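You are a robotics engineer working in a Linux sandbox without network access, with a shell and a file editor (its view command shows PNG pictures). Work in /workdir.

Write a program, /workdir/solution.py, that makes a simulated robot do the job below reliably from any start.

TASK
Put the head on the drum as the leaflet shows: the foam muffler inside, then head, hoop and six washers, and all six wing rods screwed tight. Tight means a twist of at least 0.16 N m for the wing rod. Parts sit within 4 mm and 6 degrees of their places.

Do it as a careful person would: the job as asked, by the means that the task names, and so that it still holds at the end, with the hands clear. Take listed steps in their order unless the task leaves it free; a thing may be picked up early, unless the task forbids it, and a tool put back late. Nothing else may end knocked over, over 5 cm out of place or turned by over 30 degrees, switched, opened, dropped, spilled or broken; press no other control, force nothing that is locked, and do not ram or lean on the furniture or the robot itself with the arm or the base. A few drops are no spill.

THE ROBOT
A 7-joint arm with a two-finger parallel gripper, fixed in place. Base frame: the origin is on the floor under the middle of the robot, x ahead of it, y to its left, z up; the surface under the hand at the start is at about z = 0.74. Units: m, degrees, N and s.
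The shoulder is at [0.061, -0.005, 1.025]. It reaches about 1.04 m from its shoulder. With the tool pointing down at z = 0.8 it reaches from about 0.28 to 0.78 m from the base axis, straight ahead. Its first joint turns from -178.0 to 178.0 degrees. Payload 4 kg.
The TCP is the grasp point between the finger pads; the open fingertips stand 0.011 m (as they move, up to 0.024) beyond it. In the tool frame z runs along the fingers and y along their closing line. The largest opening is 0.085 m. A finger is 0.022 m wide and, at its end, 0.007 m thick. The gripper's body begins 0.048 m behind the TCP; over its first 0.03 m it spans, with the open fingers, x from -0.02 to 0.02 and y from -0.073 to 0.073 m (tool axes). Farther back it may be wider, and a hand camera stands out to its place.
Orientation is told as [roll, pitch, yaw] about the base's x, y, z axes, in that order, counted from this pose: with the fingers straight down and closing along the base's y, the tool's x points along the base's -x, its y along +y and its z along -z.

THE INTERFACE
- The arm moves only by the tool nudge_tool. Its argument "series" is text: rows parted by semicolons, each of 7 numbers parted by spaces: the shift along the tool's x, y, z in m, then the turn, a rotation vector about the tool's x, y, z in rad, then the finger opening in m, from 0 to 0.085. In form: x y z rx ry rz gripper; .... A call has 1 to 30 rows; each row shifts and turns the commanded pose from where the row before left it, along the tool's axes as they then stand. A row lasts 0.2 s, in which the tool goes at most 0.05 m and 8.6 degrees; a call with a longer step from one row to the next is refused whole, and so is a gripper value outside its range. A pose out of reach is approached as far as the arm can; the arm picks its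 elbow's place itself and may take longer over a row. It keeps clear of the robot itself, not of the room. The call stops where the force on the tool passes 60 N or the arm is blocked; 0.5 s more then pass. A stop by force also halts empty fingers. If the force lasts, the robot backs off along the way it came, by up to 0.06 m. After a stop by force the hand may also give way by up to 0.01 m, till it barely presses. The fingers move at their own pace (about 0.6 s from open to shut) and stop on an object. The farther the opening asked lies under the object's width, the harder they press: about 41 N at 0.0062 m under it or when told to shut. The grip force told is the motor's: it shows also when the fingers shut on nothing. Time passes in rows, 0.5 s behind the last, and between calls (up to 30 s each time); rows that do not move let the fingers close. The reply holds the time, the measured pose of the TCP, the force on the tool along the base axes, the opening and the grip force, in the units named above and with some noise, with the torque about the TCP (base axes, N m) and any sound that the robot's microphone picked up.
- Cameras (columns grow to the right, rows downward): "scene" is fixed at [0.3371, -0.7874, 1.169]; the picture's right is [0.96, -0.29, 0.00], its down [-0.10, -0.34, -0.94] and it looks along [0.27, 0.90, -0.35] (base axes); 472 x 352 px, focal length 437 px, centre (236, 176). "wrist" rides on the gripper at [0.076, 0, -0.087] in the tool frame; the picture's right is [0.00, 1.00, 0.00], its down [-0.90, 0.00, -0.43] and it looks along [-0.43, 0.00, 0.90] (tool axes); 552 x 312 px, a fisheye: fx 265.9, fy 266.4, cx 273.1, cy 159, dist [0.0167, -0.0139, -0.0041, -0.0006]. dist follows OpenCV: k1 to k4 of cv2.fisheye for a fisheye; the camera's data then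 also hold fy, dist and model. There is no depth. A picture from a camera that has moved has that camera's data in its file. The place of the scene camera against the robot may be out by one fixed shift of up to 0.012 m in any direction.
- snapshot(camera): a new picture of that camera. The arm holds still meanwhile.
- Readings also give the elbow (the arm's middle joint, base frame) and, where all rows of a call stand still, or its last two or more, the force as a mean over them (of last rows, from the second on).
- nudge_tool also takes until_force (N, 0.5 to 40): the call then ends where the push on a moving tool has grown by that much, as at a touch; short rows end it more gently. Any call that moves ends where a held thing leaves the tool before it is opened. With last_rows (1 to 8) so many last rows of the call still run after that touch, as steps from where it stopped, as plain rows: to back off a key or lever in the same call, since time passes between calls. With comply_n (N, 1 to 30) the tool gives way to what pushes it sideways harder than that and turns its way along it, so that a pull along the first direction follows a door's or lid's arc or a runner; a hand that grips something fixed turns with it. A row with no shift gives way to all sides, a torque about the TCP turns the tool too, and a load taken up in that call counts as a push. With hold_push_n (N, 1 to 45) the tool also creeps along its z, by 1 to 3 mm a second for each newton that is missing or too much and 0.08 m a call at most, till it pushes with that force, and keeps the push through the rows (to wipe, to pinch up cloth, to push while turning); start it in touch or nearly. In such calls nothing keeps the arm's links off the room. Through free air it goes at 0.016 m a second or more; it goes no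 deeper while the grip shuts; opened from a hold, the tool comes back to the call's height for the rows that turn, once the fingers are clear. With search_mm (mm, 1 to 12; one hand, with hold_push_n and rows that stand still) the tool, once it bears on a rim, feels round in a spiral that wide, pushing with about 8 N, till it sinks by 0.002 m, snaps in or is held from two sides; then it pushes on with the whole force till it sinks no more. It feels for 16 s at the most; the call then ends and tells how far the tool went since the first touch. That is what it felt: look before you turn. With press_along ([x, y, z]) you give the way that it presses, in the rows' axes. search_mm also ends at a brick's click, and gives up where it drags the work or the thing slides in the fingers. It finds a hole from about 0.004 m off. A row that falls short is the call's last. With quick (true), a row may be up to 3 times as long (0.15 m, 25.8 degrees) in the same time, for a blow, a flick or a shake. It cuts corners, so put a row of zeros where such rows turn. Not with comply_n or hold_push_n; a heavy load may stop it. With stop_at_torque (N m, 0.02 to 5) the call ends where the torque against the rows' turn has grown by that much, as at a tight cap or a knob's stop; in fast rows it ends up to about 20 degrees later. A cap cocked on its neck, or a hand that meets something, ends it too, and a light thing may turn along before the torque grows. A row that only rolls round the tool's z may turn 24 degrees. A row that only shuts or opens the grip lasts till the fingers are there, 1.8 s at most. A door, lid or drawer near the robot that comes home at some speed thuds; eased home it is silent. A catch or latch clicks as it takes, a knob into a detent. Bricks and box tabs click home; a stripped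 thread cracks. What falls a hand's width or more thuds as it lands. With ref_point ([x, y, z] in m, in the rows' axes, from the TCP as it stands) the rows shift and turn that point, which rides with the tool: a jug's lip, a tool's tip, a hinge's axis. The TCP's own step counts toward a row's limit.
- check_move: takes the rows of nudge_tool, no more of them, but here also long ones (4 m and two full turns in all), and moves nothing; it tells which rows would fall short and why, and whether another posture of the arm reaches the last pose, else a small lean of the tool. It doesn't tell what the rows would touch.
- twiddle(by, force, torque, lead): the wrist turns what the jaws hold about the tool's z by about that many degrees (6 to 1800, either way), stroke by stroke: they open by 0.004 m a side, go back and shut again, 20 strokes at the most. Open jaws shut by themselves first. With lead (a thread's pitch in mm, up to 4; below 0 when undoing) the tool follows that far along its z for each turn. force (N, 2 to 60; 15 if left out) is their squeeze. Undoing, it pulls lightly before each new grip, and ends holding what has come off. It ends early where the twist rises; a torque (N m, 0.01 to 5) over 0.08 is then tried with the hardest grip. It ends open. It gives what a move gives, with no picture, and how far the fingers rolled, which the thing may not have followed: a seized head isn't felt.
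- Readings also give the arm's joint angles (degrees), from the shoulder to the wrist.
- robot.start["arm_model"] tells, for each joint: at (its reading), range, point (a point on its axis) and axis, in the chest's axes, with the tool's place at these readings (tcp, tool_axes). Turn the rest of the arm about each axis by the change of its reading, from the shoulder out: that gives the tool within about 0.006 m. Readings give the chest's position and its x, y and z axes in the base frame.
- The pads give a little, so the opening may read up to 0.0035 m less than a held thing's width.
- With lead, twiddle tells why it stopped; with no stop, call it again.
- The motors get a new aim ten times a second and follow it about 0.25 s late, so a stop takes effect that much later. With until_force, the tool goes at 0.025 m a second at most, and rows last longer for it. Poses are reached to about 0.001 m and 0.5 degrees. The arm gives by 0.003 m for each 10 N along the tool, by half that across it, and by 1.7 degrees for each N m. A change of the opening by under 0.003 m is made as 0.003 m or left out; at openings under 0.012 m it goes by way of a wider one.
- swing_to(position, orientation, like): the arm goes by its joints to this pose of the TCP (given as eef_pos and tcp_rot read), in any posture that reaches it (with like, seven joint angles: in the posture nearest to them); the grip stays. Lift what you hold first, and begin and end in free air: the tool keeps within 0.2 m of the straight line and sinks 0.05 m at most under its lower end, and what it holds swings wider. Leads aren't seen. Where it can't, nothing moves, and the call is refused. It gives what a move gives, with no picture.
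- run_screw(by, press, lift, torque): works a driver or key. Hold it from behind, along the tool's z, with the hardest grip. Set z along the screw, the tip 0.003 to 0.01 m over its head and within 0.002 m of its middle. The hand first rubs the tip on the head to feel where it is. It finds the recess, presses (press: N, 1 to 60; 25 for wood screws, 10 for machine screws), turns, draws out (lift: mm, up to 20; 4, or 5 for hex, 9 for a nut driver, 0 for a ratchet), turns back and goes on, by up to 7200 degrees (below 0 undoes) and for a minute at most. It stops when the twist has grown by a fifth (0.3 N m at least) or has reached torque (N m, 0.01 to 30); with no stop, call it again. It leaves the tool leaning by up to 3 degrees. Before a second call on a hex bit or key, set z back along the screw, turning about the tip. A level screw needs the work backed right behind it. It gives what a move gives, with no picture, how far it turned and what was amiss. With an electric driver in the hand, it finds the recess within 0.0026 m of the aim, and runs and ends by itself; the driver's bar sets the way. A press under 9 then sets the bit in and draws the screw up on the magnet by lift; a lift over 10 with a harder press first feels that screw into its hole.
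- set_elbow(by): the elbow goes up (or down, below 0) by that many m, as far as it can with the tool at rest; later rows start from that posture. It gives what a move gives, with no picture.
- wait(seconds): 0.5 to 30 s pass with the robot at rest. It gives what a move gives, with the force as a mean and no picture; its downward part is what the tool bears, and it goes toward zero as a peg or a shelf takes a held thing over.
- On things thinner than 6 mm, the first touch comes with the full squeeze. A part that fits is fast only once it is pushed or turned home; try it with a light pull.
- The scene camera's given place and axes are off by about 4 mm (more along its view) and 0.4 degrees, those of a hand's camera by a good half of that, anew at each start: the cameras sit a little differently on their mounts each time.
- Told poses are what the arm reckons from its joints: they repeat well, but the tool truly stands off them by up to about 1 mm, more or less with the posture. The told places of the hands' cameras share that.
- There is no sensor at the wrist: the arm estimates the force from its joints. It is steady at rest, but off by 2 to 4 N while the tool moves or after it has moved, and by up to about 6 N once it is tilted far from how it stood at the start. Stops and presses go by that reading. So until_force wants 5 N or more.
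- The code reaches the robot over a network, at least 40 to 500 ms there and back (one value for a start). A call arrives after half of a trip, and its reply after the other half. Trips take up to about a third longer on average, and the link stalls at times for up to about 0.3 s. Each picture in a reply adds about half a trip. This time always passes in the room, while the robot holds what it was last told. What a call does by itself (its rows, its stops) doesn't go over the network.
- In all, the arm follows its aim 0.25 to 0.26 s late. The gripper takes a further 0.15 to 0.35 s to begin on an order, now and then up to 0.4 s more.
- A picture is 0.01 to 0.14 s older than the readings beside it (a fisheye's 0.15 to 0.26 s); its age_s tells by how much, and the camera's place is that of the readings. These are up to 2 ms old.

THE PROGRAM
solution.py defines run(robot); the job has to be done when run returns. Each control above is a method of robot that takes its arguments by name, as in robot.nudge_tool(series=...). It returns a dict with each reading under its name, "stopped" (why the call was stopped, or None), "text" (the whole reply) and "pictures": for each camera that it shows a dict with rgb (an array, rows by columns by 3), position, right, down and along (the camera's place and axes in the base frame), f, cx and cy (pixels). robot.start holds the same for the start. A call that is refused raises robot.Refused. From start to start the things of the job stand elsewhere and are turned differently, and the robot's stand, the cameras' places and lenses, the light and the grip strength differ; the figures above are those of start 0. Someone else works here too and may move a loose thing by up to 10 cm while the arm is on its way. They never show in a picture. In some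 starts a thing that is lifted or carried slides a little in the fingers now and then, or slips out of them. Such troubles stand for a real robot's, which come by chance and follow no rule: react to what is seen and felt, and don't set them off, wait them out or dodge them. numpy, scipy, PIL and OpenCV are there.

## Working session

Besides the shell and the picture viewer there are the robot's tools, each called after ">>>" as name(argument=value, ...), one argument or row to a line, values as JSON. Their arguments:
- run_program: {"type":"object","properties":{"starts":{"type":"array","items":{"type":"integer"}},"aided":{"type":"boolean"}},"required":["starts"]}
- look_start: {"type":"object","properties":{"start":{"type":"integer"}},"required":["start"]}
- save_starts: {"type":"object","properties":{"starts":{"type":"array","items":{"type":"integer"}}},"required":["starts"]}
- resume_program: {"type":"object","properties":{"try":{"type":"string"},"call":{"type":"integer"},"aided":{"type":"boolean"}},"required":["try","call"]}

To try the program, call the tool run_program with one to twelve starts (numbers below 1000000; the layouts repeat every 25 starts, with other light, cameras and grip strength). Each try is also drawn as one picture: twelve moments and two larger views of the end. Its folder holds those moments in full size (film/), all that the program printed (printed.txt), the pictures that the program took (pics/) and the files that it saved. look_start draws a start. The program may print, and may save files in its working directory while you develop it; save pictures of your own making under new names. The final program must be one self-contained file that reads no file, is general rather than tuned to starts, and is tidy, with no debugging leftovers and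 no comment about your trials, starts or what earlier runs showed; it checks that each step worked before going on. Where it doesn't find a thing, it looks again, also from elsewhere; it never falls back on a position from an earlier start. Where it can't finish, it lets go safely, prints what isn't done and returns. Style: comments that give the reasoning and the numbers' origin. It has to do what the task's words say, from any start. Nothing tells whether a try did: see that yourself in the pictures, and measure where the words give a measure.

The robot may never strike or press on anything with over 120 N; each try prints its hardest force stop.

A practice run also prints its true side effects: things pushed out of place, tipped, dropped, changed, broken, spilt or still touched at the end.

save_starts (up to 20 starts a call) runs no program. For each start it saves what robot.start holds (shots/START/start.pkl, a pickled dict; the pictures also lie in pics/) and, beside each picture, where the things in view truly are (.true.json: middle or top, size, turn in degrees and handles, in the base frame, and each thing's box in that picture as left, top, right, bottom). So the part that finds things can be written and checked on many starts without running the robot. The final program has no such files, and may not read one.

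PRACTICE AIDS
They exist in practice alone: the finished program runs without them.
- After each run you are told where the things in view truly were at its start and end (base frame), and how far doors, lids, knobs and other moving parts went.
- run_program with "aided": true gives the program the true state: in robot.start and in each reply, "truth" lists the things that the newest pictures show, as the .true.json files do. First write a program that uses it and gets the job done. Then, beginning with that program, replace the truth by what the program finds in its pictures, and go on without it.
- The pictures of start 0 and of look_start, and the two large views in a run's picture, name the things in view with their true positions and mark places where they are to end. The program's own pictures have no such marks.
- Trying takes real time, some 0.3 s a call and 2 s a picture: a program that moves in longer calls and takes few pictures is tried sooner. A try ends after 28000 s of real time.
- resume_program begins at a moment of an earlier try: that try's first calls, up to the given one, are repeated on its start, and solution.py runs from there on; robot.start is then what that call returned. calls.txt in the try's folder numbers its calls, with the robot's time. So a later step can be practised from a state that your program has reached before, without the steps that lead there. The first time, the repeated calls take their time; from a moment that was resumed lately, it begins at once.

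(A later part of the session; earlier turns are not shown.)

>>> run_program(
  starts=[283,288,299,306,305,290,276,277,278,279],
  aided=true,
)

```text
start 283: the program ran to its end; ended at 261 s after 157 calls; force stops 0; side effects: none; picture: runs/040_start283/film.png
truly, at the start (base frame, m): drum head middle [0.73, 0.16, 0.794], turned -90.0 degrees; foam muffler middle [0.506, -0.25, 0.77], turned -49.0 degrees; sleeve washer middle [0.566, -0.315, 0.773], turned -90.0 degrees; drum hoop middle [0.733, -0.43, 0.769], turned -90.0 degrees; sleeve washer middle [0.566, -0.36, 0.773], turned -90.0 degrees; sleeve washer middle [0.566, -0.45, 0.773], turned -90.0 degrees; sleeve washer middle [0.566, -0.405, 0.773], turned -90.0 degrees; sleeve washer middle [0.566, -0.495, 0.773], turned -90.0 degrees; sleeve washer middle [0.566, -0.54, 0.773], turned -90.0 degrees; wing rod middle [0.464, 0.197, 0.747], turned 4.0 degrees; wing rod middle [0.466, 0.263, 0.747], turned 97.0 degrees; wing rod middle [0.504, 0.264, 0.747], turned 102.0 degrees; wing rod middle [0.487, -0.039, 0.747], turned -48.0 degrees; wing rod middle [0.516, 0.219, 0.75], turned -107.0 degrees; wing rod middle [0.566, 0.082, 0.79], turned 0.0 degrees; purple towel middle [0.536, 0.422, 0.761], its own corners [[0.524, 0.338, 0.744], [0.46, 0.408, 0.745], [0.437, 0.558, 0.719], [0.713, 0.48, 0.748]], 35% lying open
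truly, at the end (base frame, m): drum head middle [0.742, -0.135, 0.824], turned -107.0 degrees; sleeve washer middle [0.566, -0.315, 0.773], turned -90.0 degrees; drum hoop middle [0.733, -0.43, 0.769], turned -90.0 degrees; sleeve washer middle [0.566, -0.36, 0.773], turned -90.0 degrees; sleeve washer middle [0.566, -0.45, 0.773], turned -90.0 degrees; sleeve washer middle [0.566, -0.405, 0.773], turned -90.0 degrees; sleeve washer middle [0.566, -0.495, 0.773], turned -90.0 degrees; sleeve washer middle [0.566, -0.54, 0.773], turned -90.0 degrees; wing rod middle [0.464, 0.197, 0.747], turned 4.0 degrees; wing rod middle [0.466, 0.263, 0.747], turned 97.0 degrees; wing rod middle [0.504, 0.264, 0.747], turned 102.0 degrees; wing rod middle [0.487, -0.039, 0.747], turned -48.0 degrees; wing rod middle [0.516, 0.219, 0.75], turned -107.0 degrees; wing rod middle [0.566, 0.082, 0.79], turned 0.0 degrees; drum shell middle [0.743, -0.135, 0.791], turned -90.0 degrees; drum work board middle [0.708, -0.135, 0.769], turned -90.0 degrees

start 288: the program ran to its end; ended at 242 s after 161 calls; force stops 0; side effects: none; picture: runs/040_start288/film.png
truly, at the start (base frame, m): drum head middle [0.68, 0.46, 0.794], turned -90.0 degrees; foam muffler middle [0.437, 0.048, 0.77], turned 75.0 degrees; sleeve washer middle [0.516, -0.015, 0.773], turned -90.0 degrees; drum hoop middle [0.683, -0.13, 0.769], turned -90.0 degrees; sleeve washer middle [0.516, -0.06, 0.773], turned -90.0 degrees; sleeve washer middle [0.516, -0.15, 0.773], turned -90.0 degrees; sleeve washer middle [0.516, -0.105, 0.773], turned -90.0 degrees; sleeve washer middle [0.516, -0.195, 0.773], turned -90.0 degrees; sleeve washer middle [0.516, -0.24, 0.773], turned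 -90.0 degrees; wing rod middle [0.459, 0.454, 0.746], turned 143.0 degrees; wing rod middle [0.459, 0.589, 0.747], turned 31.0 degrees; wing rod middle [0.455, 0.513, 0.747], turned -95.0 degrees; wing rod middle [0.455, 0.335, 0.747], turned -72.0 degrees; wing rod middle [0.458, 0.422, 0.747], turned -90.0 degrees; wing rod middle [0.516, 0.382, 0.79], turned 0.0 degrees
truly, at the end (base frame, m): drum head middle [0.693, 0.164, 0.824], turned -106.0 degrees; sleeve washer middle [0.516, -0.015, 0.773], turned -90.0 degrees; drum hoop middle [0.683, -0.13, 0.769], turned -90.0 degrees; sleeve washer middle [0.516, -0.06, 0.773], turned -90.0 degrees; sleeve washer middle [0.516, -0.15, 0.773], turned -90.0 degrees; sleeve washer middle [0.516, -0.105, 0.773], turned -90.0 degrees; sleeve washer middle [0.516, -0.195, 0.773], turned -90.0 degrees; sleeve washer middle [0.516, -0.24, 0.773], turned -90.0 degrees; wing rod middle [0.459, 0.454, 0.746], turned 143.0 degrees; wing rod middle [0.459, 0.589, 0.747], turned 31.0 degrees; wing rod middle [0.455, 0.513, 0.747], turned -95.0 degrees; wing rod middle [0.455, 0.335, 0.747], turned -72.0 degrees; wing rod middle [0.458, 0.422, 0.747], turned -90.0 degrees; wing rod middle [0.516, 0.382, 0.79], turned 0.0 degrees; drum shell middle [0.693, 0.165, 0.791], turned -90.0 degrees; drum work board middle [0.658, 0.165, 0.769], turned -90.0 degrees

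start 299: the program ran to its end; ended at 401 s after 217 calls; force stops 0; side effects: none; picture: runs/040_start299/film.png
truly, at the start (base frame, m): drum head middle [0.73, 0.31, 0.794], turned -90.0 degrees; foam muffler middle [0.512, -0.097, 0.777], turned 150.0 degrees; sleeve washer middle [0.566, -0.165, 0.773], turned -90.0 degrees; drum hoop middle [0.733, -0.28, 0.769], turned -90.0 degrees; sleeve washer middle [0.566, -0.21, 0.773], turned -90.0 degrees; sleeve washer middle [0.566, -0.3, 0.773], turned -90.0 degrees; sleeve washer middle [0.566, -0.255, 0.773], turned -90.0 degrees; sleeve washer middle [0.566, -0.345, 0.773], turned -90.0 degrees; sleeve washer middle [0.566, -0.39, 0.773], turned -90.0 degrees; wing rod middle [0.539, 0.366, 0.772], turned -63.0 degrees; wing rod middle [0.555, 0.473, 0.746], turned 142.0 degrees; wing rod middle [0.45, 0.42, 0.747], turned -24.0 degrees; wing rod middle [0.633, 0.169, 0.761], turned -8.0 degrees; wing rod middle [0.457, 0.234, 0.747], turned 108.0 degrees; wing rod middle [0.511, 0.215, 0.751], turned -176.0 degrees; drum work board middle [0.708, 0.015, 0.769], turned -90.0 degrees
truly, at the end (base frame, m): drum head middle [0.744, 0.015, 0.824], turned -113.0 degrees; sleeve washer middle [0.566, -0.165, 0.773], turned -90.0 degrees; drum hoop middle [0.733, -0.28, 0.769], turned -90.0 degrees; sleeve washer middle [0.566, -0.21, 0.773], turned -90.0 degrees; sleeve washer middle [0.566, -0.3, 0.773], turned -90.0 degrees; sleeve washer middle [0.566, -0.255, 0.773], turned -90.0 degrees; sleeve washer middle [0.566, -0.345, 0.773], turned -90.0 degrees; sleeve washer middle [0.566, -0.39, 0.773], turned -90.0 degrees; wing rod middle [0.539, 0.366, 0.772], turned -63.0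 degrees; wing rod middle [0.555, 0.473, 0.746], turned 142.0 degrees; wing rod middle [0.45, 0.42, 0.747], turned -24.0 degrees; wing rod middle [0.633, 0.169, 0.761], turned -8.0 degrees; wing rod middle [0.457, 0.234, 0.747], turned 108.0 degrees; wing rod middle [0.512, 0.215, 0.75], turned -176.0 degrees; drum shell middle [0.743, 0.015, 0.791], turned -90.0 degrees; drum work board middle [0.708, 0.015, 0.769], turned -90.0 degrees

start 306: the program ran to its end; ended at 234 s after 159 calls; force stops 0; side effects: none; picture: runs/040_start306/film.png
truly, at the start (base frame, m): drum head middle [0.806, -0.226, 0.794], turned -135.0 degrees; foam muffler middle [0.534, -0.172, 0.77], turned 3.0 degrees; sleeve washer middle [0.354, -0.446, 0.773], turned -135.0 degrees; drum hoop middle [0.391, -0.646, 0.769], turned -135.0 degrees; sleeve washer middle [0.322, -0.478, 0.773], turned -135.0 degrees; sleeve washer middle [0.259, -0.542, 0.773], turned -135.0 degrees; sleeve washer middle [0.291, -0.51, 0.773], turned -135.0 degrees; sleeve washer middle [0.227, -0.573, 0.773], turned -135.0 degrees; sleeve washer middle [0.195, -0.605, 0.773], turned -135.0 degrees; wing rod middle [0.594, -0.083, 0.747], turned 108.0 degrees; wing rod middle [0.71, 0.017, 0.747], turned -68.0 degrees; wing rod middle [0.735, -0.066, 0.79], turned -45.0 degrees; wing rod middle [0.602, -0.199, 0.79], turned -45.0 degrees
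truly, at the end (base frame, m): drum head middle [0.608, -0.444, 0.824], turned -157.0 degrees; sleeve washer middle [0.354, -0.446, 0.773], turned -135.0 degrees; drum hoop middle [0.391, -0.646, 0.769], turned -135.0 degrees; sleeve washer middle [0.322, -0.478, 0.773], turned -135.0 degrees; sleeve washer middle [0.259, -0.542, 0.773], turned -135.0 degrees; sleeve washer middle [0.291, -0.51, 0.773], turned -135.0 degrees; sleeve washer middle [0.227, -0.573, 0.773], turned -135.0 degrees; sleeve washer middle [0.195, -0.605, 0.773], turned -135.0 degrees; wing rod middle [0.594, -0.083, 0.747], turned 108.0 degrees; wing rod middle [0.71, 0.017, 0.747], turned -68.0 degrees; wing rod middle [0.735, -0.066, 0.79], turned -45.0 degrees; wing rod middle [0.602, -0.199, 0.79], turned -45.0 degrees; wing rod middle [0.661, -0.071, 0.747], turned -87.0 degrees; wing rod middle [0.591, -0.15, 0.747], turned 104.0 degrees; drum shell middle [0.607, -0.444, 0.791], turned -135.0 degrees; drum work board middle [0.582, -0.419, 0.769], turned -135.0 degrees

start 305: the program ran to its end; ended at 221 s after 152 calls; force stops 0; side effects: none; picture: runs/040_start305/film.png
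truly, at the start (base frame, m): drum head middle [0.226, 0.806, 0.794], turned -45.0 degrees; foam muffler middle [0.409, 0.4, 0.784], turned -135.0 degrees; sleeve washer middle [0.446, 0.354, 0.773], turned -45.0 degrees; drum hoop middle [0.646, 0.391, 0.769], turned -45.0 degrees; sleeve washer middle [0.478, 0.322, 0.773], turned -45.0 degrees; sleeve washer middle [0.542, 0.259, 0.773], turned -45.0 degrees; sleeve washer middle [0.51, 0.291, 0.773], turned -45.0 degrees; sleeve washer middle [0.573, 0.227, 0.773], turned -45.0 degrees; sleeve washer middle [0.605, 0.195, 0.773], turned -45.0 degrees; wing rod middle [0.118, 0.655, 0.789], turned -58.0 degrees; wing rod middle [0.037, 0.701, 0.751], turned -23.0 degrees; wing rod middle [0.071, 0.622, 0.747], turned 70.0 degrees; wing rod middle [0.183, 0.534, 0.747], turned -74.0 degrees; wing rod middle [0.194, 0.656, 0.761], turned -148.0 degrees
truly, at the end (base frame, m): drum head middle [0.445, 0.607, 0.824], turned -31.0 degrees; sleeve washer middle [0.446, 0.354, 0.773], turned -45.0 degrees; drum hoop middle [0.646, 0.391, 0.769], turned -45.0 degrees; sleeve washer middle [0.478, 0.322, 0.773], turned -45.0 degrees; sleeve washer middle [0.542, 0.259, 0.773], turned -45.0 degrees; sleeve washer middle [0.51, 0.291, 0.773], turned -45.0 degrees; sleeve washer middle [0.573, 0.227, 0.773], turned -45.0 degrees; sleeve washer middle [0.605, 0.195, 0.773], turned -45.0 degrees; wing rod middle [0.118, 0.655, 0.789], turned -58.0 degrees; wing rod middle [0.013, 0.731, 0.747], turned 15.0 degrees; wing rod middle [0.071, 0.622, 0.747], turned 70.0 degrees; wing rod middle [0.183, 0.534, 0.747], turned -74.0 degrees; wing rod middle [0.017, 0.803, 0.757], turned 25.0 degrees; wing rod middle [0.194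, 0.656, 0.761], turned -148.0 degrees; drum shell middle [0.444, 0.607, 0.791], turned -45.0 degrees; drum work board middle [0.419, 0.582, 0.769], turned -45.0 degrees

start 290: the program ran to its end; ended at 219 s after 157 calls; force stops 0; side effects: none; picture: runs/040_start290/film.png
truly, at the start (base frame, m): drum head middle [0.68, 0.46, 0.794], turned -90.0 degrees; foam muffler middle [0.526, 0.065, 0.784], turned -90.0 degrees; sleeve washer middle [0.516, -0.015, 0.773], turned -90.0 degrees; drum hoop middle [0.683, -0.13, 0.769], turned -90.0 degrees; sleeve washer middle [0.516, -0.06, 0.773], turned -90.0 degrees; sleeve washer middle [0.516, -0.15, 0.773], turned -90.0 degrees; sleeve washer middle [0.516, -0.105, 0.773], turned -90.0 degrees; sleeve washer middle [0.516, -0.195, 0.773], turned -90.0 degrees; sleeve washer middle [0.516, -0.24, 0.773], turned -90.0 degrees; wing rod middle [0.429, 0.509, 0.746], turned -177.0 degrees; wing rod middle [0.497, 0.532, 0.789], turned 83.0 degrees; wing rod middle [0.47, 0.565, 0.748], turned -139.0 degrees; wing rod middle [0.598, 0.323, 0.761], turned -108.0 degrees; wing rod middle [0.45, 0.501, 0.747], turned 6.0 degrees; wing rod middle [0.469, 0.417, 0.747], turned 6.0 degrees; drum work board middle [0.658, 0.165, 0.769], turned -90.0 degrees
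truly, at the end (base frame, m): drum head middle [0.693, 0.164, 0.824], turned -109.0 degrees; sleeve washer middle [0.516, -0.015, 0.773], turned -90.0 degrees; drum hoop middle [0.683, -0.13, 0.769], turned -90.0 degrees; sleeve washer middle [0.516, -0.06, 0.773], turned -90.0 degrees; sleeve washer middle [0.516, -0.15, 0.773], turned -90.0 degrees; sleeve washer middle [0.516, -0.105, 0.773], turned -90.0 degrees; sleeve washer middle [0.516, -0.195, 0.773], turned -90.0 degrees; sleeve washer middle [0.516, -0.24, 0.773], turned -90.0 degrees; wing rod middle [0.429, 0.509, 0.746], turned -177.0 degrees; wing rod middle [0.497, 0.532, 0.789], turned 83.0 degrees; wing rod middle [0.469, 0.565, 0.748], turned -139.0 degrees; wing rod middle [0.598, 0.323, 0.761], turned -108.0 degrees; wing rod middle [0.45, 0.501, 0.747], turned 6.0 degrees; wing rod middle [0.469, 0.417, 0.747], turned 6.0 degrees; drum shell middle [0.693, 0.165, 0.791], turned -90.0 degrees; drum work board middle [0.658, 0.165, 0.769], turned -90.0 degrees

start 276: the program ran to its end; ended at 263 s after 158 calls; force stops 0; side effects: none; picture: runs/040_start276/film.png
truly, at the start (base frame, m): drum head middle [0.68, 0.31, 0.794], turned -90.0 degrees; foam muffler middle [0.457, -0.088, 0.77], turned 141.0 degrees; sleeve washer middle [0.516, -0.165, 0.773], turned -90.0 degrees; drum hoop middle [0.683, -0.28, 0.769], turned -90.0 degrees; sleeve washer middle [0.516, -0.21, 0.773], turned -90.0 degrees; sleeve washer middle [0.516, -0.3, 0.773], turned -90.0 degrees; sleeve washer middle [0.516, -0.255, 0.773], turned -90.0 degrees; sleeve washer middle [0.516, -0.345, 0.773], turned -90.0 degrees; sleeve washer middle [0.516, -0.39, 0.773], turned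 -90.0 degrees; wing rod middle [0.455, 0.215, 0.747], turned -97.0 degrees; wing rod middle [0.478, 0.351, 0.748], turned -152.0 degrees; wing rod middle [0.556, 0.49, 0.747], turned -57.0 degrees; wing rod middle [0.541, 0.171, 0.761], turned 157.0 degrees; wing rod middle [0.449, 0.315, 0.747], turned -130.0 degrees; wing rod middle [0.537, 0.222, 0.789], turned -25.0 degrees
truly, at the end (base frame, m): drum head middle [0.694, 0.014, 0.824], turned -107.0 degrees; sleeve washer middle [0.516, -0.165, 0.773], turned -90.0 degrees; drum hoop middle [0.683, -0.28, 0.769], turned -90.0 degrees; sleeve washer middle [0.516, -0.21, 0.773], turned -90.0 degrees; sleeve washer middle [0.516, -0.3, 0.773], turned -90.0 degrees; sleeve washer middle [0.516, -0.255, 0.773], turned -90.0 degrees; sleeve washer middle [0.516, -0.345, 0.773], turned -90.0 degrees; sleeve washer middle [0.516, -0.39, 0.773], turned -90.0 degrees; wing rod middle [0.455, 0.215, 0.747], turned -97.0 degrees; wing rod middle [0.478, 0.351, 0.748], turned -153.0 degrees; wing rod middle [0.556, 0.49, 0.747], turned -57.0 degrees; wing rod middle [0.541, 0.171, 0.761], turned 157.0 degrees; wing rod middle [0.449, 0.315, 0.747], turned -130.0 degrees; wing rod middle [0.537, 0.222, 0.789], turned -25.0 degrees; drum shell middle [0.693, 0.015, 0.791], turned -90.0 degrees; drum work board middle [0.658, 0.015, 0.769], turned -90.0 degrees

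start 277: the program ran to its end; ended at 242 s after 157 calls; force stops 0; side effects: none; picture: runs/040_start277/film.png
truly, at the start (base frame, m): drum head middle [0.68, 0.36, 0.794], turned -90.0 degrees; foam muffler middle [0.503, -0.045, 0.784], turned -100.0 degrees; sleeve washer middle [0.516, -0.115, 0.773], turned -90.0 degrees; drum hoop middle [0.683, -0.23, 0.769], turned -90.0 degrees; sleeve washer middle [0.516, -0.16, 0.773], turned -90.0 degrees; sleeve washer middle [0.516, -0.25, 0.773], turned -90.0 degrees; sleeve washer middle [0.516, -0.205, 0.773], turned -90.0 degrees; sleeve washer middle [0.516, -0.295, 0.773], turned -90.0 degrees; sleeve washer middle [0.516, -0.34, 0.773], turned -90.0 degrees; wing rod middle [0.453, 0.299, 0.747], turned -34.0 degrees; wing rod middle [0.457, 0.411, 0.747], turned -77.0 degrees; wing rod middle [0.482, 0.448, 0.758], turned -90.0 degrees; wing rod middle [0.495, 0.218, 0.761], turned 5.0 degrees; wing rod middle [0.442, 0.501, 0.747], turned -59.0 degrees
truly, at the end (base frame, m): drum head middle [0.693, 0.065, 0.824], turned -106.0 degrees; sleeve washer middle [0.516, -0.115, 0.773], turned -90.0 degrees; drum hoop middle [0.683, -0.23, 0.769], turned -90.0 degrees; sleeve washer middle [0.516, -0.16, 0.773], turned -90.0 degrees; sleeve washer middle [0.516, -0.25, 0.773], turned -90.0 degrees; sleeve washer middle [0.516, -0.205, 0.773], turned -90.0 degrees; sleeve washer middle [0.516, -0.295, 0.773], turned -90.0 degrees; sleeve washer middle [0.516, -0.34, 0.773], turned -90.0 degrees; wing rod middle [0.453, 0.299, 0.747], turned -34.0 degrees; wing rod middle [0.457, 0.411, 0.747], turned -77.0 degrees; wing rod middle [0.482, 0.448, 0.758], turned -90.0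 degrees; wing rod middle [0.495, 0.218, 0.761], turned 5.0 degrees; wing rod middle [0.442, 0.501, 0.747], turned -59.0 degrees; wing rod middle [0.54, 0.311, 0.764], turned -84.0 degrees; drum shell middle [0.693, 0.065, 0.791], turned -90.0 degrees; drum work board middle [0.658, 0.065, 0.769], turned -90.0 degrees

start 278: the program ran to its end; ended at 276 s after 191 calls; force stops 0; side effects: none; picture: runs/040_start278/film.png
truly, at the start (base frame, m): drum head middle [0.68, 0.46, 0.794], turned -90.0 degrees; foam muffler middle [0.428, 0.034, 0.77], turned -19.0 degrees; sleeve washer middle [0.516, -0.015, 0.773], turned -90.0 degrees; drum hoop middle [0.683, -0.13, 0.769], turned -90.0 degrees; sleeve washer middle [0.516, -0.06, 0.773], turned -90.0 degrees; sleeve washer middle [0.516, -0.15, 0.773], turned -90.0 degrees; sleeve washer middle [0.516, -0.105, 0.773], turned -90.0 degrees; sleeve washer middle [0.516, -0.195, 0.773], turned -90.0 degrees; sleeve washer middle [0.516, -0.24, 0.773], turned -90.0 degrees; wing rod middle [0.516, 0.429, 0.79], turned 0.0 degrees; wing rod middle [0.446, 0.451, 0.747], turned 155.0 degrees; wing rod middle [0.448, 0.387, 0.747], turned 144.0 degrees; wing rod middle [0.57, 0.311, 0.761], turned -153.0 degrees; wing rod middle [0.477, 0.586, 0.747], turned -14.0 degrees; wing rod middle [0.516, 0.382, 0.79], turned 0.0 degrees
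truly, at the end (base frame, m): drum head middle [0.693, 0.165, 0.824], turned -79.0 degrees; sleeve washer middle [0.516, -0.015, 0.773], turned -90.0 degrees; drum hoop middle [0.683, -0.13, 0.769], turned -90.0 degrees; sleeve washer middle [0.516, -0.06, 0.773], turned -90.0 degrees; sleeve washer middle [0.516, -0.15, 0.773], turned -90.0 degrees; sleeve washer middle [0.516, -0.105, 0.773], turned -90.0 degrees; sleeve washer middle [0.516, -0.195, 0.773], turned -90.0 degrees; sleeve washer middle [0.516, -0.24, 0.773], turned -90.0 degrees; wing rod middle [0.516, 0.429, 0.79], turned 0.0 degrees; wing rod middle [0.446, 0.451, 0.747], turned 155.0 degrees; wing rod middle [0.448, 0.387, 0.747], turned 144.0 degrees; wing rod middle [0.57, 0.311, 0.761], turned -153.0 degrees; wing rod middle [0.477, 0.586, 0.747], turned -14.0 degrees; wing rod middle [0.516, 0.382, 0.79], turned 0.0 degrees; drum shell middle [0.693, 0.165, 0.791], turned -90.0 degrees; drum work board middle [0.658, 0.165, 0.769], turned -90.0 degrees

start 279: the program ran to its end; ended at 238 s after 154 calls; force stops 0; side effects: none; picture: runs/040_start279/film.png
truly, at the start (base frame, m): drum head middle [0.68, 0.26, 0.794], turned -90.0 degrees; foam muffler middle [0.43, -0.14, 0.77], turned -128.0 degrees; sleeve washer middle [0.516, -0.215, 0.773], turned -90.0 degrees; drum hoop middle [0.683, -0.33, 0.769], turned -90.0 degrees; sleeve washer middle [0.516, -0.26, 0.773], turned -90.0 degrees; sleeve washer middle [0.516, -0.35, 0.773], turned -90.0 degrees; sleeve washer middle [0.516, -0.305, 0.773], turned -90.0 degrees; sleeve washer middle [0.516, -0.395, 0.773], turned -90.0 degrees; sleeve washer middle [0.516, -0.44, 0.773], turned -90.0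 degrees; wing rod middle [0.466, 0.284, 0.747], turned 128.0 degrees; wing rod middle [0.387, 0.275, 0.747], turned 131.0 degrees; wing rod middle [0.369, 0.395, 0.747], turned 179.0 degrees; wing rod middle [0.525, 0.115, 0.79], turned -82.0 degrees; wing rod middle [0.491, 0.426, 0.747], turned -123.0 degrees; wing rod middle [0.551, 0.166, 0.761], turned 9.0 degrees; purple towel middle [0.486, 0.523, 0.761], its own corners [[0.472, 0.44, 0.748], [0.41, 0.508, 0.745], [0.387, 0.658, 0.719], [0.663, 0.58, 0.748]], 35% lying open
truly, at the end (base frame, m): drum head middle [0.694, -0.036, 0.824], turned -108.0 degrees; sleeve washer middle [0.516, -0.215, 0.773], turned -90.0 degrees; drum hoop middle [0.683, -0.33, 0.769], turned -90.0 degrees; sleeve washer middle [0.516, -0.26, 0.773], turned -90.0 degrees; sleeve washer middle [0.516, -0.35, 0.773], turned -90.0 degrees; sleeve washer middle [0.516, -0.305, 0.773], turned -90.0 degrees; sleeve washer middle [0.516, -0.395, 0.773], turned -90.0 degrees; sleeve washer middle [0.516, -0.44, 0.773], turned -90.0 degrees; wing rod middle [0.466, 0.284, 0.747], turned 128.0 degrees; wing rod middle [0.387, 0.275, 0.747], turned 131.0 degrees; wing rod middle [0.369, 0.395, 0.747], turned 179.0 degrees; wing rod middle [0.524, 0.115, 0.79], turned -82.0 degrees; wing rod middle [0.491, 0.426, 0.747], turned -123.0 degrees; wing rod middle [0.551, 0.166, 0.761], turned 9.0 degrees; drum work board middle [0.658, -0.035, 0.769], turned -90.0 degrees; drum shell middle [0.693, -0.035, 0.791], turned -90.0 degrees
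```

```bash
cd /workdir; for d in runs/040_*; do echo "$d: $(grep -cE 'PLAN head' $d/log.txt) $(grep -E 'MISHAP|shoved|DONE|FAILED' $d/log.txt | cut -c1-60 | tr '\n' ';')"; done; cat src/a_core.py | head -60; cat src/o_run.py; cat exp/full.py
```

```text
runs/040_start276: 1 ===== DONE t 262.8 cpu 22;
runs/040_start277: 1 ===== DONE t 241.9 cpu 25;
runs/040_start278: 1 MISHAP the move was stopped: stopped in row 7: the held thin;===== DONE t 276.1 cpu 31;
runs/040_start279: 1 ===== DONE t 237.3 cpu 21;
runs/040_start283: 1 ===== DONE t 260.1 cpu 24;
runs/040_start288: 1 ===== DONE t 241.6 cpu 23;
runs/040_start290: 1 ===== DONE t 218.7 cpu 26;
runs/040_start299: 1 MISHAP the move was stopped: stopped in row 7: the held thin;===== DONE t 399.4 cpu 25;
runs/040_start305: 1 ===== DONE t 221.4 cpu 30;
runs/040_start306: 1 ===== DONE t 233.3 cpu 23;
from contextlib import contextmanager, suppress
from functools import cached_property, lru_cache, partial
from itertools import islice, product

import cv2
import numpy as np
from scipy import ndimage
from scipy.optimize import least_squares
from scipy.spatial import cKDTree
from scipy.spatial.transform import Rotation

UP = np.array([0.0, 0.0, 1.0])
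DOWN = np.diag([-1.0, 1.0, -1.0])      # tool axes at roll = pitch = yaw = 0
TABLE = 0.74
CAMERA = np.array([0.076, 0.0, -0.087])     # the hand's camera in the tool frame


class Failed(Exception):
    """A step could not be done."""


class Mishap(Failed):
    """A try at a step went wrong in a way that a fresh look and a new try may mend."""


def unit(v):
    v = np.asarray(v, float)
    return v / np.linalg.norm(v)


def turn(axis, degrees):
    return Rotation.from_rotvec(unit(axis) * np.radians(degrees)).as_matrix()


def heading(degrees):
    return np.array([np.cos(np.radians(degrees)), np.sin(np.radians(degrees)), 0.0])


def bearing(v):
    return float(np.degrees(np.arctan2(v[1], v[0])))


def wrap(degrees, period=360.0):
    return (degrees + period / 2) % period - period / 2


def angle(u, v):
    return float(np.degrees(np.arccos(np.clip(unit(u) @ unit(v), -1, 1))))


def turn_onto(u, v):
    """The least turn that takes one direction to the other."""
    return turn(np.cross(u, v) + 1e-9, angle(u, v))


def turn_between(A, B):
    return float(np.degrees(np.arccos(np.clip((np.trace(A.T @ B) - 1) / 2, -1, 1))))


def at(p, z):


# ---------------------------------------------------------------------------- the job

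def run(robot):
    bench = Bench(robot)
    hand = Hand(bench)
    racking, washers = Racking(hand), Washers(hand)
    parts, screwing = BigParts(hand, racking), Screwing(hand, racking, washers)
    crosswise = (3, 0, 2, 5, 1, 4)      # opposite rods in turn draw the hoop down evenly
    steps = [("finding the parts", bench.first_look),
             ("the muffler", parts.muffler_in),
             ("the head", parts.head_on),
             ("standing the rods in their rack", racking.rack_all),
             ("drawing the drum within reach", parts.draw_drum),
             ("measuring the lugs", bench.measure_lugs),
             ("the hoop", parts.hoop_on),
             *[(f"washer {k + 1}", partial(washers.seat, k)) for k in range(6)],
             *[(f"starting rod {k + 1}", partial(screwing.start, k)) for k in crosswise],
             *[(f"tightening rod {k + 1}", partial(screwing.tighten, k)) for k in crosswise],
             ("pushing the drum back", parts.drum_back)]
    try:
        while steps:
            STEP(bench, steps[0][0])
            hand.persist(steps[0][1])
            steps.pop(0)
        print("The head is on the drum, and all six rods are tight.")
        STEP(bench, 'DONE')
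    except Exception as trouble:        # whatever the cause, nothing is to be left hanging in the fingers
        TRACE(bench)
        print(f"Stopped because {trouble}. Not done: {', '.join(name for name, _ in steps)}.")
        with suppress(Failed, robot.Refused):
            hand.get_clear()
```

View /workdir/start0/pics/000_scene.png

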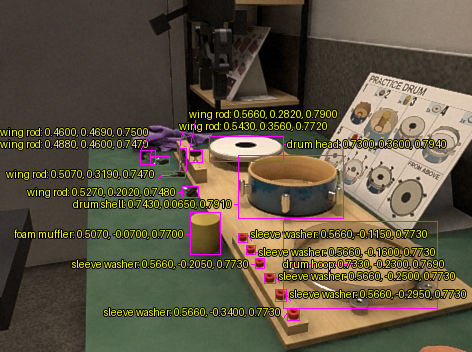

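```bash
cd /workdir && sed -n 60,200p src/a_core.py; cat src/d_view.py; ls view | head -30
```

```text
def at(p, z):
    return np.array([p[0], p[1], z])


def tool(yaw, lean=0.0, roll=0.0):
    """Tool axes: the fingers lean from straight down toward the heading yaw, and the
    camera (at roll 0) is behind them, looking that way too."""
    return turn(UP, yaw) @ turn([0, 1, 0], -lean) @ DOWN @ turn(UP, roll)


def frame(z, y):
    """Axes with the given z, and a y as near as can be to the given one."""
    z = unit(z)
    x = unit(np.cross(y, z))
    return np.column_stack([x, np.cross(z, x), z])


def tip_reach(opening):
    """How far the fingertips stand beyond the TCP. They swing on parallel links, 57.5 mm long,
    which gives the stated 11 mm when open and 24 mm when shut."""
    return np.sqrt(0.0575 ** 2 - (opening / 2 - 0.0055) ** 2) - 0.033


class Kinematics:
    """The arm's own model, used to choose postures that keep clear of the joint limits."""

    def __init__(self, start):
        model = start["arm_model"]
        chest = np.array(start["chest position"])
        self.zero = np.array(model["at"], float)
        self.limit = np.array(model["range"], float)
        self.points = np.array(model["point"]) + chest
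        self.axes = np.array([unit(a) for a in model["axis"]])
        self.cross = np.array([np.cross(np.eye(3), a) for a in self.axes])
        self.tcp = np.array(model["tcp"]) + chest
        self.tool_axes = Rotation.from_matrix(np.array(model["tool_axes"]).T).as_matrix()

    def forward(self, q):
        """TCP, tool axes, and the place and axis of every joint."""
        R, t = np.eye(3), np.zeros(3)
        points, axes = np.empty((7, 3)), np.empty((7, 3))
        for i, a in enumerate(np.radians(q - self.zero)):
            points[i], axes[i] = R @ self.points[i] + t, R @ self.axes[i]
            K = self.cross[i]
            R = R @ (np.eye(3) + np.sin(a) * K + (1 - np.cos(a)) * K @ K)
            t = points[i] - R @ self.points[i]
        return R @ self.tcp + t, R @ self.tool_axes, points, axes

    def solve(self, p, R, q, swivel=0.05):
        """Damped least squares from q; by default the elbow's swivel (joint 3) is nearly held."""
        q = np.array(q, float)
        weight = np.array([1, 1, swivel, 1, 1, 1, 1])
        for _ in range(40):
            here, axes_now, points, axes = self.forward(q)
            error = np.r_[p - here, 0.3 * Rotation.from_matrix(R @ axes_now.T).as_rotvec()]
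            size = np.linalg.norm(error)
            if size < 3e-4:
                return q
            J = np.vstack([np.cross(axes, here - points).T, 0.3 * axes.T]) * weight
            step = weight * (J.T @ np.linalg.solve(J @ J.T + 2e-4 * np.eye(6), error))
            q += np.degrees(step * min(1.0, 0.5 / np.abs(step).max()))
        return None

    def margin(self, q):
        """Degrees left to the nearest joint limit; a nearly straight elbow counts as one."""
        return min(np.min(q - self.limit[:, 0]), np.min(self.limit[:, 1] - q), q[3] - 12)

    def awkward(self, q):
        """How much a posture is to be avoided: near a limit, with the elbow swung out or low, or the
        wrist turned over or nearly straight."""
        return (3 * max(25 - self.margin(q), 0) + 0.8 * abs(q[2]) + 2 * max(q[1] - 80, 0)
                + 0.6 * max(abs(q[4]) - 90, 0) + 2 * max(20 - abs(q[5]), 0))

    def track(self, q, poses):
        """The posture that rows through these poses end in, for the arm follows them with the least
        motion of its joints; None if that runs into a limit."""
        least = min(2, self.margin(q) - 1)
        for p, R in poses:
            q = self.solve(p, R, q, swivel=1)
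            if q is None or self.margin(q) < least:
                return None
        return q

    def with_elbow_up(self, q):
        """The posture that raising the elbow leads to, with the tool at rest."""
        p, R = self.forward(q)[:2]
        for swivel in np.arange(abs(q[2]) - 6, 14, -6):
            higher = self.solve(p, R, np.r_[q[:2], np.sign(q[2]) * swivel, q[3:]])
            if higher is None or self.margin(higher) < 3 or np.abs(higher - q).max() > 30:
                break
            q = higher
        return q

    def postures(self, p, R):
        """Elbow-up postures that reach the pose, with either bend of the wrist."""
        wrist = p - 0.31 * R[:, 2]
        found = []
        for swivel in (0, 25, -25, 55, -55):
            seed = [bearing(wrist - self.points[0]) + 0.5 * swivel, 40, swivel, 80, 0, 0, 0]
            q = self.aim_wrist(wrist, R, np.array(seed, float))
            q = None if q is None else self.solve(p, R, q)
            if q is None:
                continue
            for flip in (0, 1):
                other = wrap(q + flip * np.array([0, 0, 0, 0, 180, -2 * q[5], 180]))
                other = self.solve(p, R, other)
                if other is not None and self.margin(wrap(other)) > 0:
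                    found.append(wrap(other))
        return found

    def aim_wrist(self, wrist, R, q):
        """A first guess: joints 1, 2 and 4 bring the wrist there, 5 to 7 give the orientation."""
        for _ in range(15):
            _, _, points, axes = self.forward(q)
            error = wrist - points[5]
            if np.linalg.norm(error) < 0.004:
                break
            J = np.cross(axes[[0, 1, 3]], points[5] - points[[0, 1, 3]]).T
            step = J.T @ np.linalg.solve(J @ J.T + 1e-3 * np.eye(3), error)
            q[[0, 1, 3]] += np.degrees(step * min(1.0, 0.4 / np.abs(step).max()))
        else:
            if np.linalg.norm(error) > 0.02:
                return None
        _, straight, _, axes = self.forward(q)
        basis = frame(axes[4], axes[5])
        a, b, c = Rotation.from_matrix(basis.T @ R @ straight.T @ basis).as_euler("ZYZ", degrees=True)
        q[4:] = a, b, c * np.sign(axes[4] @ axes[6])
        return q


# ---------------------------------------------------------------------------- pictures

class View:
    """A picture of the hand's fisheye camera. `mount` is what is known of the camera's seat error,
    a shift (m) and a turn (rad) in its own axes; `gain` takes out the colour cast; `hand` is the
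    tool's pose and opening; `screens` are solids that hide what is behind them."""

    def __init__(self, picture, mount, gain, hand, screens=()):
        self.rgb = np.asarray(picture["rgb"], np.float32) * np.float32(gain)
        self.height, self.width = self.rgb.shape[:2]
        told = np.column_stack([picture["right"], picture["down"], picture["along"]])
        self.told_axes = Rotation.from_matrix(told).as_matrix()
        self.told_origin = np.array(picture["position"], float)
        self.focal = np.array([picture["f"], picture.get("fy", picture["f"])])
        self.centre = np.array([picture["cx"], picture["cy"]])
        self.k = np.array(picture["dist"], float)
        self.seat(mount)
        self.screens = screens
        self.free = self.clear_of_hand(*hand)
        self.smooth = cv2.GaussianBlur(self.rgb, (0, 0), 0.7)
        # Logarithms make colours and contrasts the same in light and shade; the 8 tames the noise in the dark.
        self.log = np.log(self.smooth + 8)
        self.warm = self.log[..., 0] - self.log[..., 1]
        self.blue = self.log[..., 2] - self.log[..., 1]

    def clear_of_hand(self, p, R, opening):
        """The pixels that show neither the fingers nor the lens's black corners."""
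        rows, columns = np.mgrid[:self.height, :self.width]
        off_axis = np.hypot(columns - self.centre[0], rows - self.centre[1]) / self.focal[0]
        free = (off_axis < 1.08).astype(np.uint8)
        balls = hand_shape(round(opening, 3))
        for side in (-1, 1):
            finger = balls[(side * balls[:, 1] > opening / 2 - 1e-3) & (balls[:, 2] > -0.06)]
            for part in (finger[finger[:, 3] == 0], finger[finger[:, 2] < tip_reach(opening) - 0.037]):
                outline = cv2.convexHull(self.project(p + part[:, :3] @ R.T).astype(np.int32))
                cv2.fillConvexPoly(free, outline, 0)
        return cv2.erode(free, np.ones((13, 13)), borderValue=0).astype(np.float32)

    def seat(self, mount):
        self.origin = self.told_origin + self.told_axes @ mount[:3]
        self.axes = self.told_axes @ Rotation.from_rotvec(mount[3:6]).as_matrix()

    def bend(self, theta):
        t = theta * theta
        return theta * (1 + t * (self.k[0] + t * (self.k[1] + t * (self.k[2] + t * self.k[3]))))

    def project(self, points):
        c = (np.asarray(points) - self.origin) @ self.axes
        r = np.maximum(np.hypot(c[..., 0], c[..., 1]), 1e-9)
        theta = np.arctan2(r, c[..., 2])
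        radius = self.bend(np.minimum(theta, 1.3)) + 5 * np.maximum(theta - 1.3, 0)
        return self.centre + self.focal * c[..., :2] * (radius / r)[..., None]

    def rays(self, pixels):
        m = (np.asarray(pixels, float) - self.centre) / self.focal
        radius = np.maximum(np.hypot(m[..., 0], m[..., 1]), 1e-9)
        theta = radius.copy()
        for _ in range(6):
            theta = np.minimum(theta + radius - self.bend(theta), 1.4)
        c = np.concatenate([m * (np.sin(theta) / radius)[..., None], np.cos(theta)[..., None]], -1)
        return c @ self.axes.T

    def on_level(self, pixels, z):
        d = self.rays(pixels)
        return self.origin + d * ((z - self.origin[2]) / np.minimum(d[..., 2], -1e-3))[..., None]

    def sample(self, image, pixels):
        """The image's values at these pixels, interpolated; zero outside."""
        flat = np.asarray(pixels, np.float32).reshape(-1, 2)
        padded = np.zeros((len(flat) // 1000 + 1, 1000, 2), np.float32)     # OpenCV wants a picture's shape
        padded.reshape(-1, 2)[:len(flat)] = flat
        values = cv2.remap(np.asarray(image, np.float32), padded, None, cv2.INTER_LINEAR)
        return values.reshape(-1, *image.shape[2:])[:len(flat)].reshape(np.shape(pixels)[:-1] + image.shape[2:])

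    @cached_property
    def depth(self):
        """How far off each pixel's sight line meets a screen, as far as 1 m; 0 where the hand is."""
        rows, columns = np.mgrid[:self.height:2, :self.width:2] + 0.5
        rays = self.rays(np.dstack([columns, rows]))
        depth = np.min([np.ones(rows.shape)] + [solid.entry(self.origin, rays) for solid in self.screens], 0)
        return np.float32(depth).repeat(2, 0).repeat(2, 1)[:self.height, :self.width] * self.free

    def shows(self, points, pixels):
        """Which of the points are in the picture, and hidden neither by the hand nor by a screen."""
        return np.linalg.norm(points - self.origin, axis=-1) < self.sample(self.depth, pixels) + 0.004

    # Colour classes, as log(red / green) and log(blue / green) after the cast is taken out:
    # table -0.21, -0.24; wood 0.18, -0.35; foam 0.13, -0.65; washers 0.9, -0.2; shirt 0.6, -0.5.
    @cached_property
    def red(self):
        return np.minimum(self.warm + self.blue, 0.45) * (self.blue < 0.2)

    @cached_property
    def dark(self):
        return np.log(np.float32(263)) - self.log[..., 1]

    @cached_property
    def dusky(self):
        """High for black and for the grey sheen of a wing's top; low for white and for all colours."""
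        value = self.smooth.max(2)
        neutral = np.maximum(np.minimum((self.greyness - 0.1) / 0.12, (0.4 - self.warm) / 0.15), (60 - value) / 20)
        return np.clip(neutral, 0, 1) * np.clip(1.1 - value / 230, 0, 1)

    @cached_property
    def greyness(self):
        """Zero for the table, for wood and for their blends; 0.3 for black, white and steel."""
        return self.blue + 0.316 + 0.244 * self.warm

    @cached_property
    def steel(self):
        return np.clip((self.greyness - 0.13) / 0.1, -1, 1)

    @cached_property
    def foam(self):
        yellow = np.minimum((-self.blue - 1.3 * self.warm - 0.25) / 0.15, (self.warm + 0.06) / 0.06)
        return np.clip(yellow, 0, 1)

    @cached_property
    def cloth(self):
        return np.float32(self.warm > 0.42)

    @cached_property
    def rod(self):
        """How much each pixel looks like part of a wing rod (0 to 1): greyer than the ground about it, as
        black as only a wing is, or a thin warm streak, the steel shank, on the green table."""
        grey = self.greyness
        ground = np.float32((self.green() | self.wood()) & (self.free > 0) & (grey < 0.16))
        usual = cv2.GaussianBlur(grey * ground, (0, 0), 12) / (cv2.GaussianBlur(ground, (0, 0), 12) + 1e-4)
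        value = self.smooth.max(2)
        light = np.median(value[ground > 0]) if ground.any() else 100
        dent = cv2.morphologyEx(self.log[..., 1], cv2.MORPH_BLACKHAT, np.ones((29, 29)))
        black = np.maximum(np.minimum((dent - 0.3) / 0.4, (0.45 - value / light) / 0.15),
                           np.minimum((dent - 0.85) / 0.25, (0.75 - value / light) / 0.15))
        behind = cv2.morphologyEx(self.warm, cv2.MORPH_OPEN, np.ones((13, 13)))
        streak = (self.warm - behind - 0.06) / 0.12 * (behind < -0.08)
        rod = np.maximum((grey - usual - 0.03) / 0.12, streak) * (self.warm < 0.45)     # no washer or cloth
        rod = np.clip(np.maximum(rod, black), 0, 1)
        # Anything too wide for a wing is something else: the drum head, a cloth, the floor.
        wide = cv2.morphologyEx(cv2.blur(rod, (5, 5)), cv2.MORPH_OPEN, np.ones((45, 45)))
        return np.clip(rod - cv2.dilate(wide, np.ones((9, 9))), 0, 1) * (self.blue < 0.2)

    def green(self):
        return (self.warm < -0.08) & (self.blue < -0.08)

    def wood(self):
        return (self.warm > 0.05) & (self.warm < 0.36) & (self.blue < -0.18) & (self.blue > -0.52)


def colour_gain(rgb):
    """Channel gains that give the green table its usual colour."""
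    pixels = cv2.blur(np.asarray(rgb, np.float32), (5, 5)).reshape(-1, 3)
    table = pixels[(pixels[:, 1] > 1.1 * pixels[:, [0, 2]].max(1)) & (pixels[:, 1] > 60)]
    if len(table) < 2000:
        return np.ones(3)
    return np.array([0.795, 1.0, 0.77]) / np.median(table / table[:, 1:2], axis=0)
a.png
b.png
m_scene0.png
m_scene1.png
m_wrist0.png
m_wrist1.png
s0_scene.png
s0_wrist.png
```

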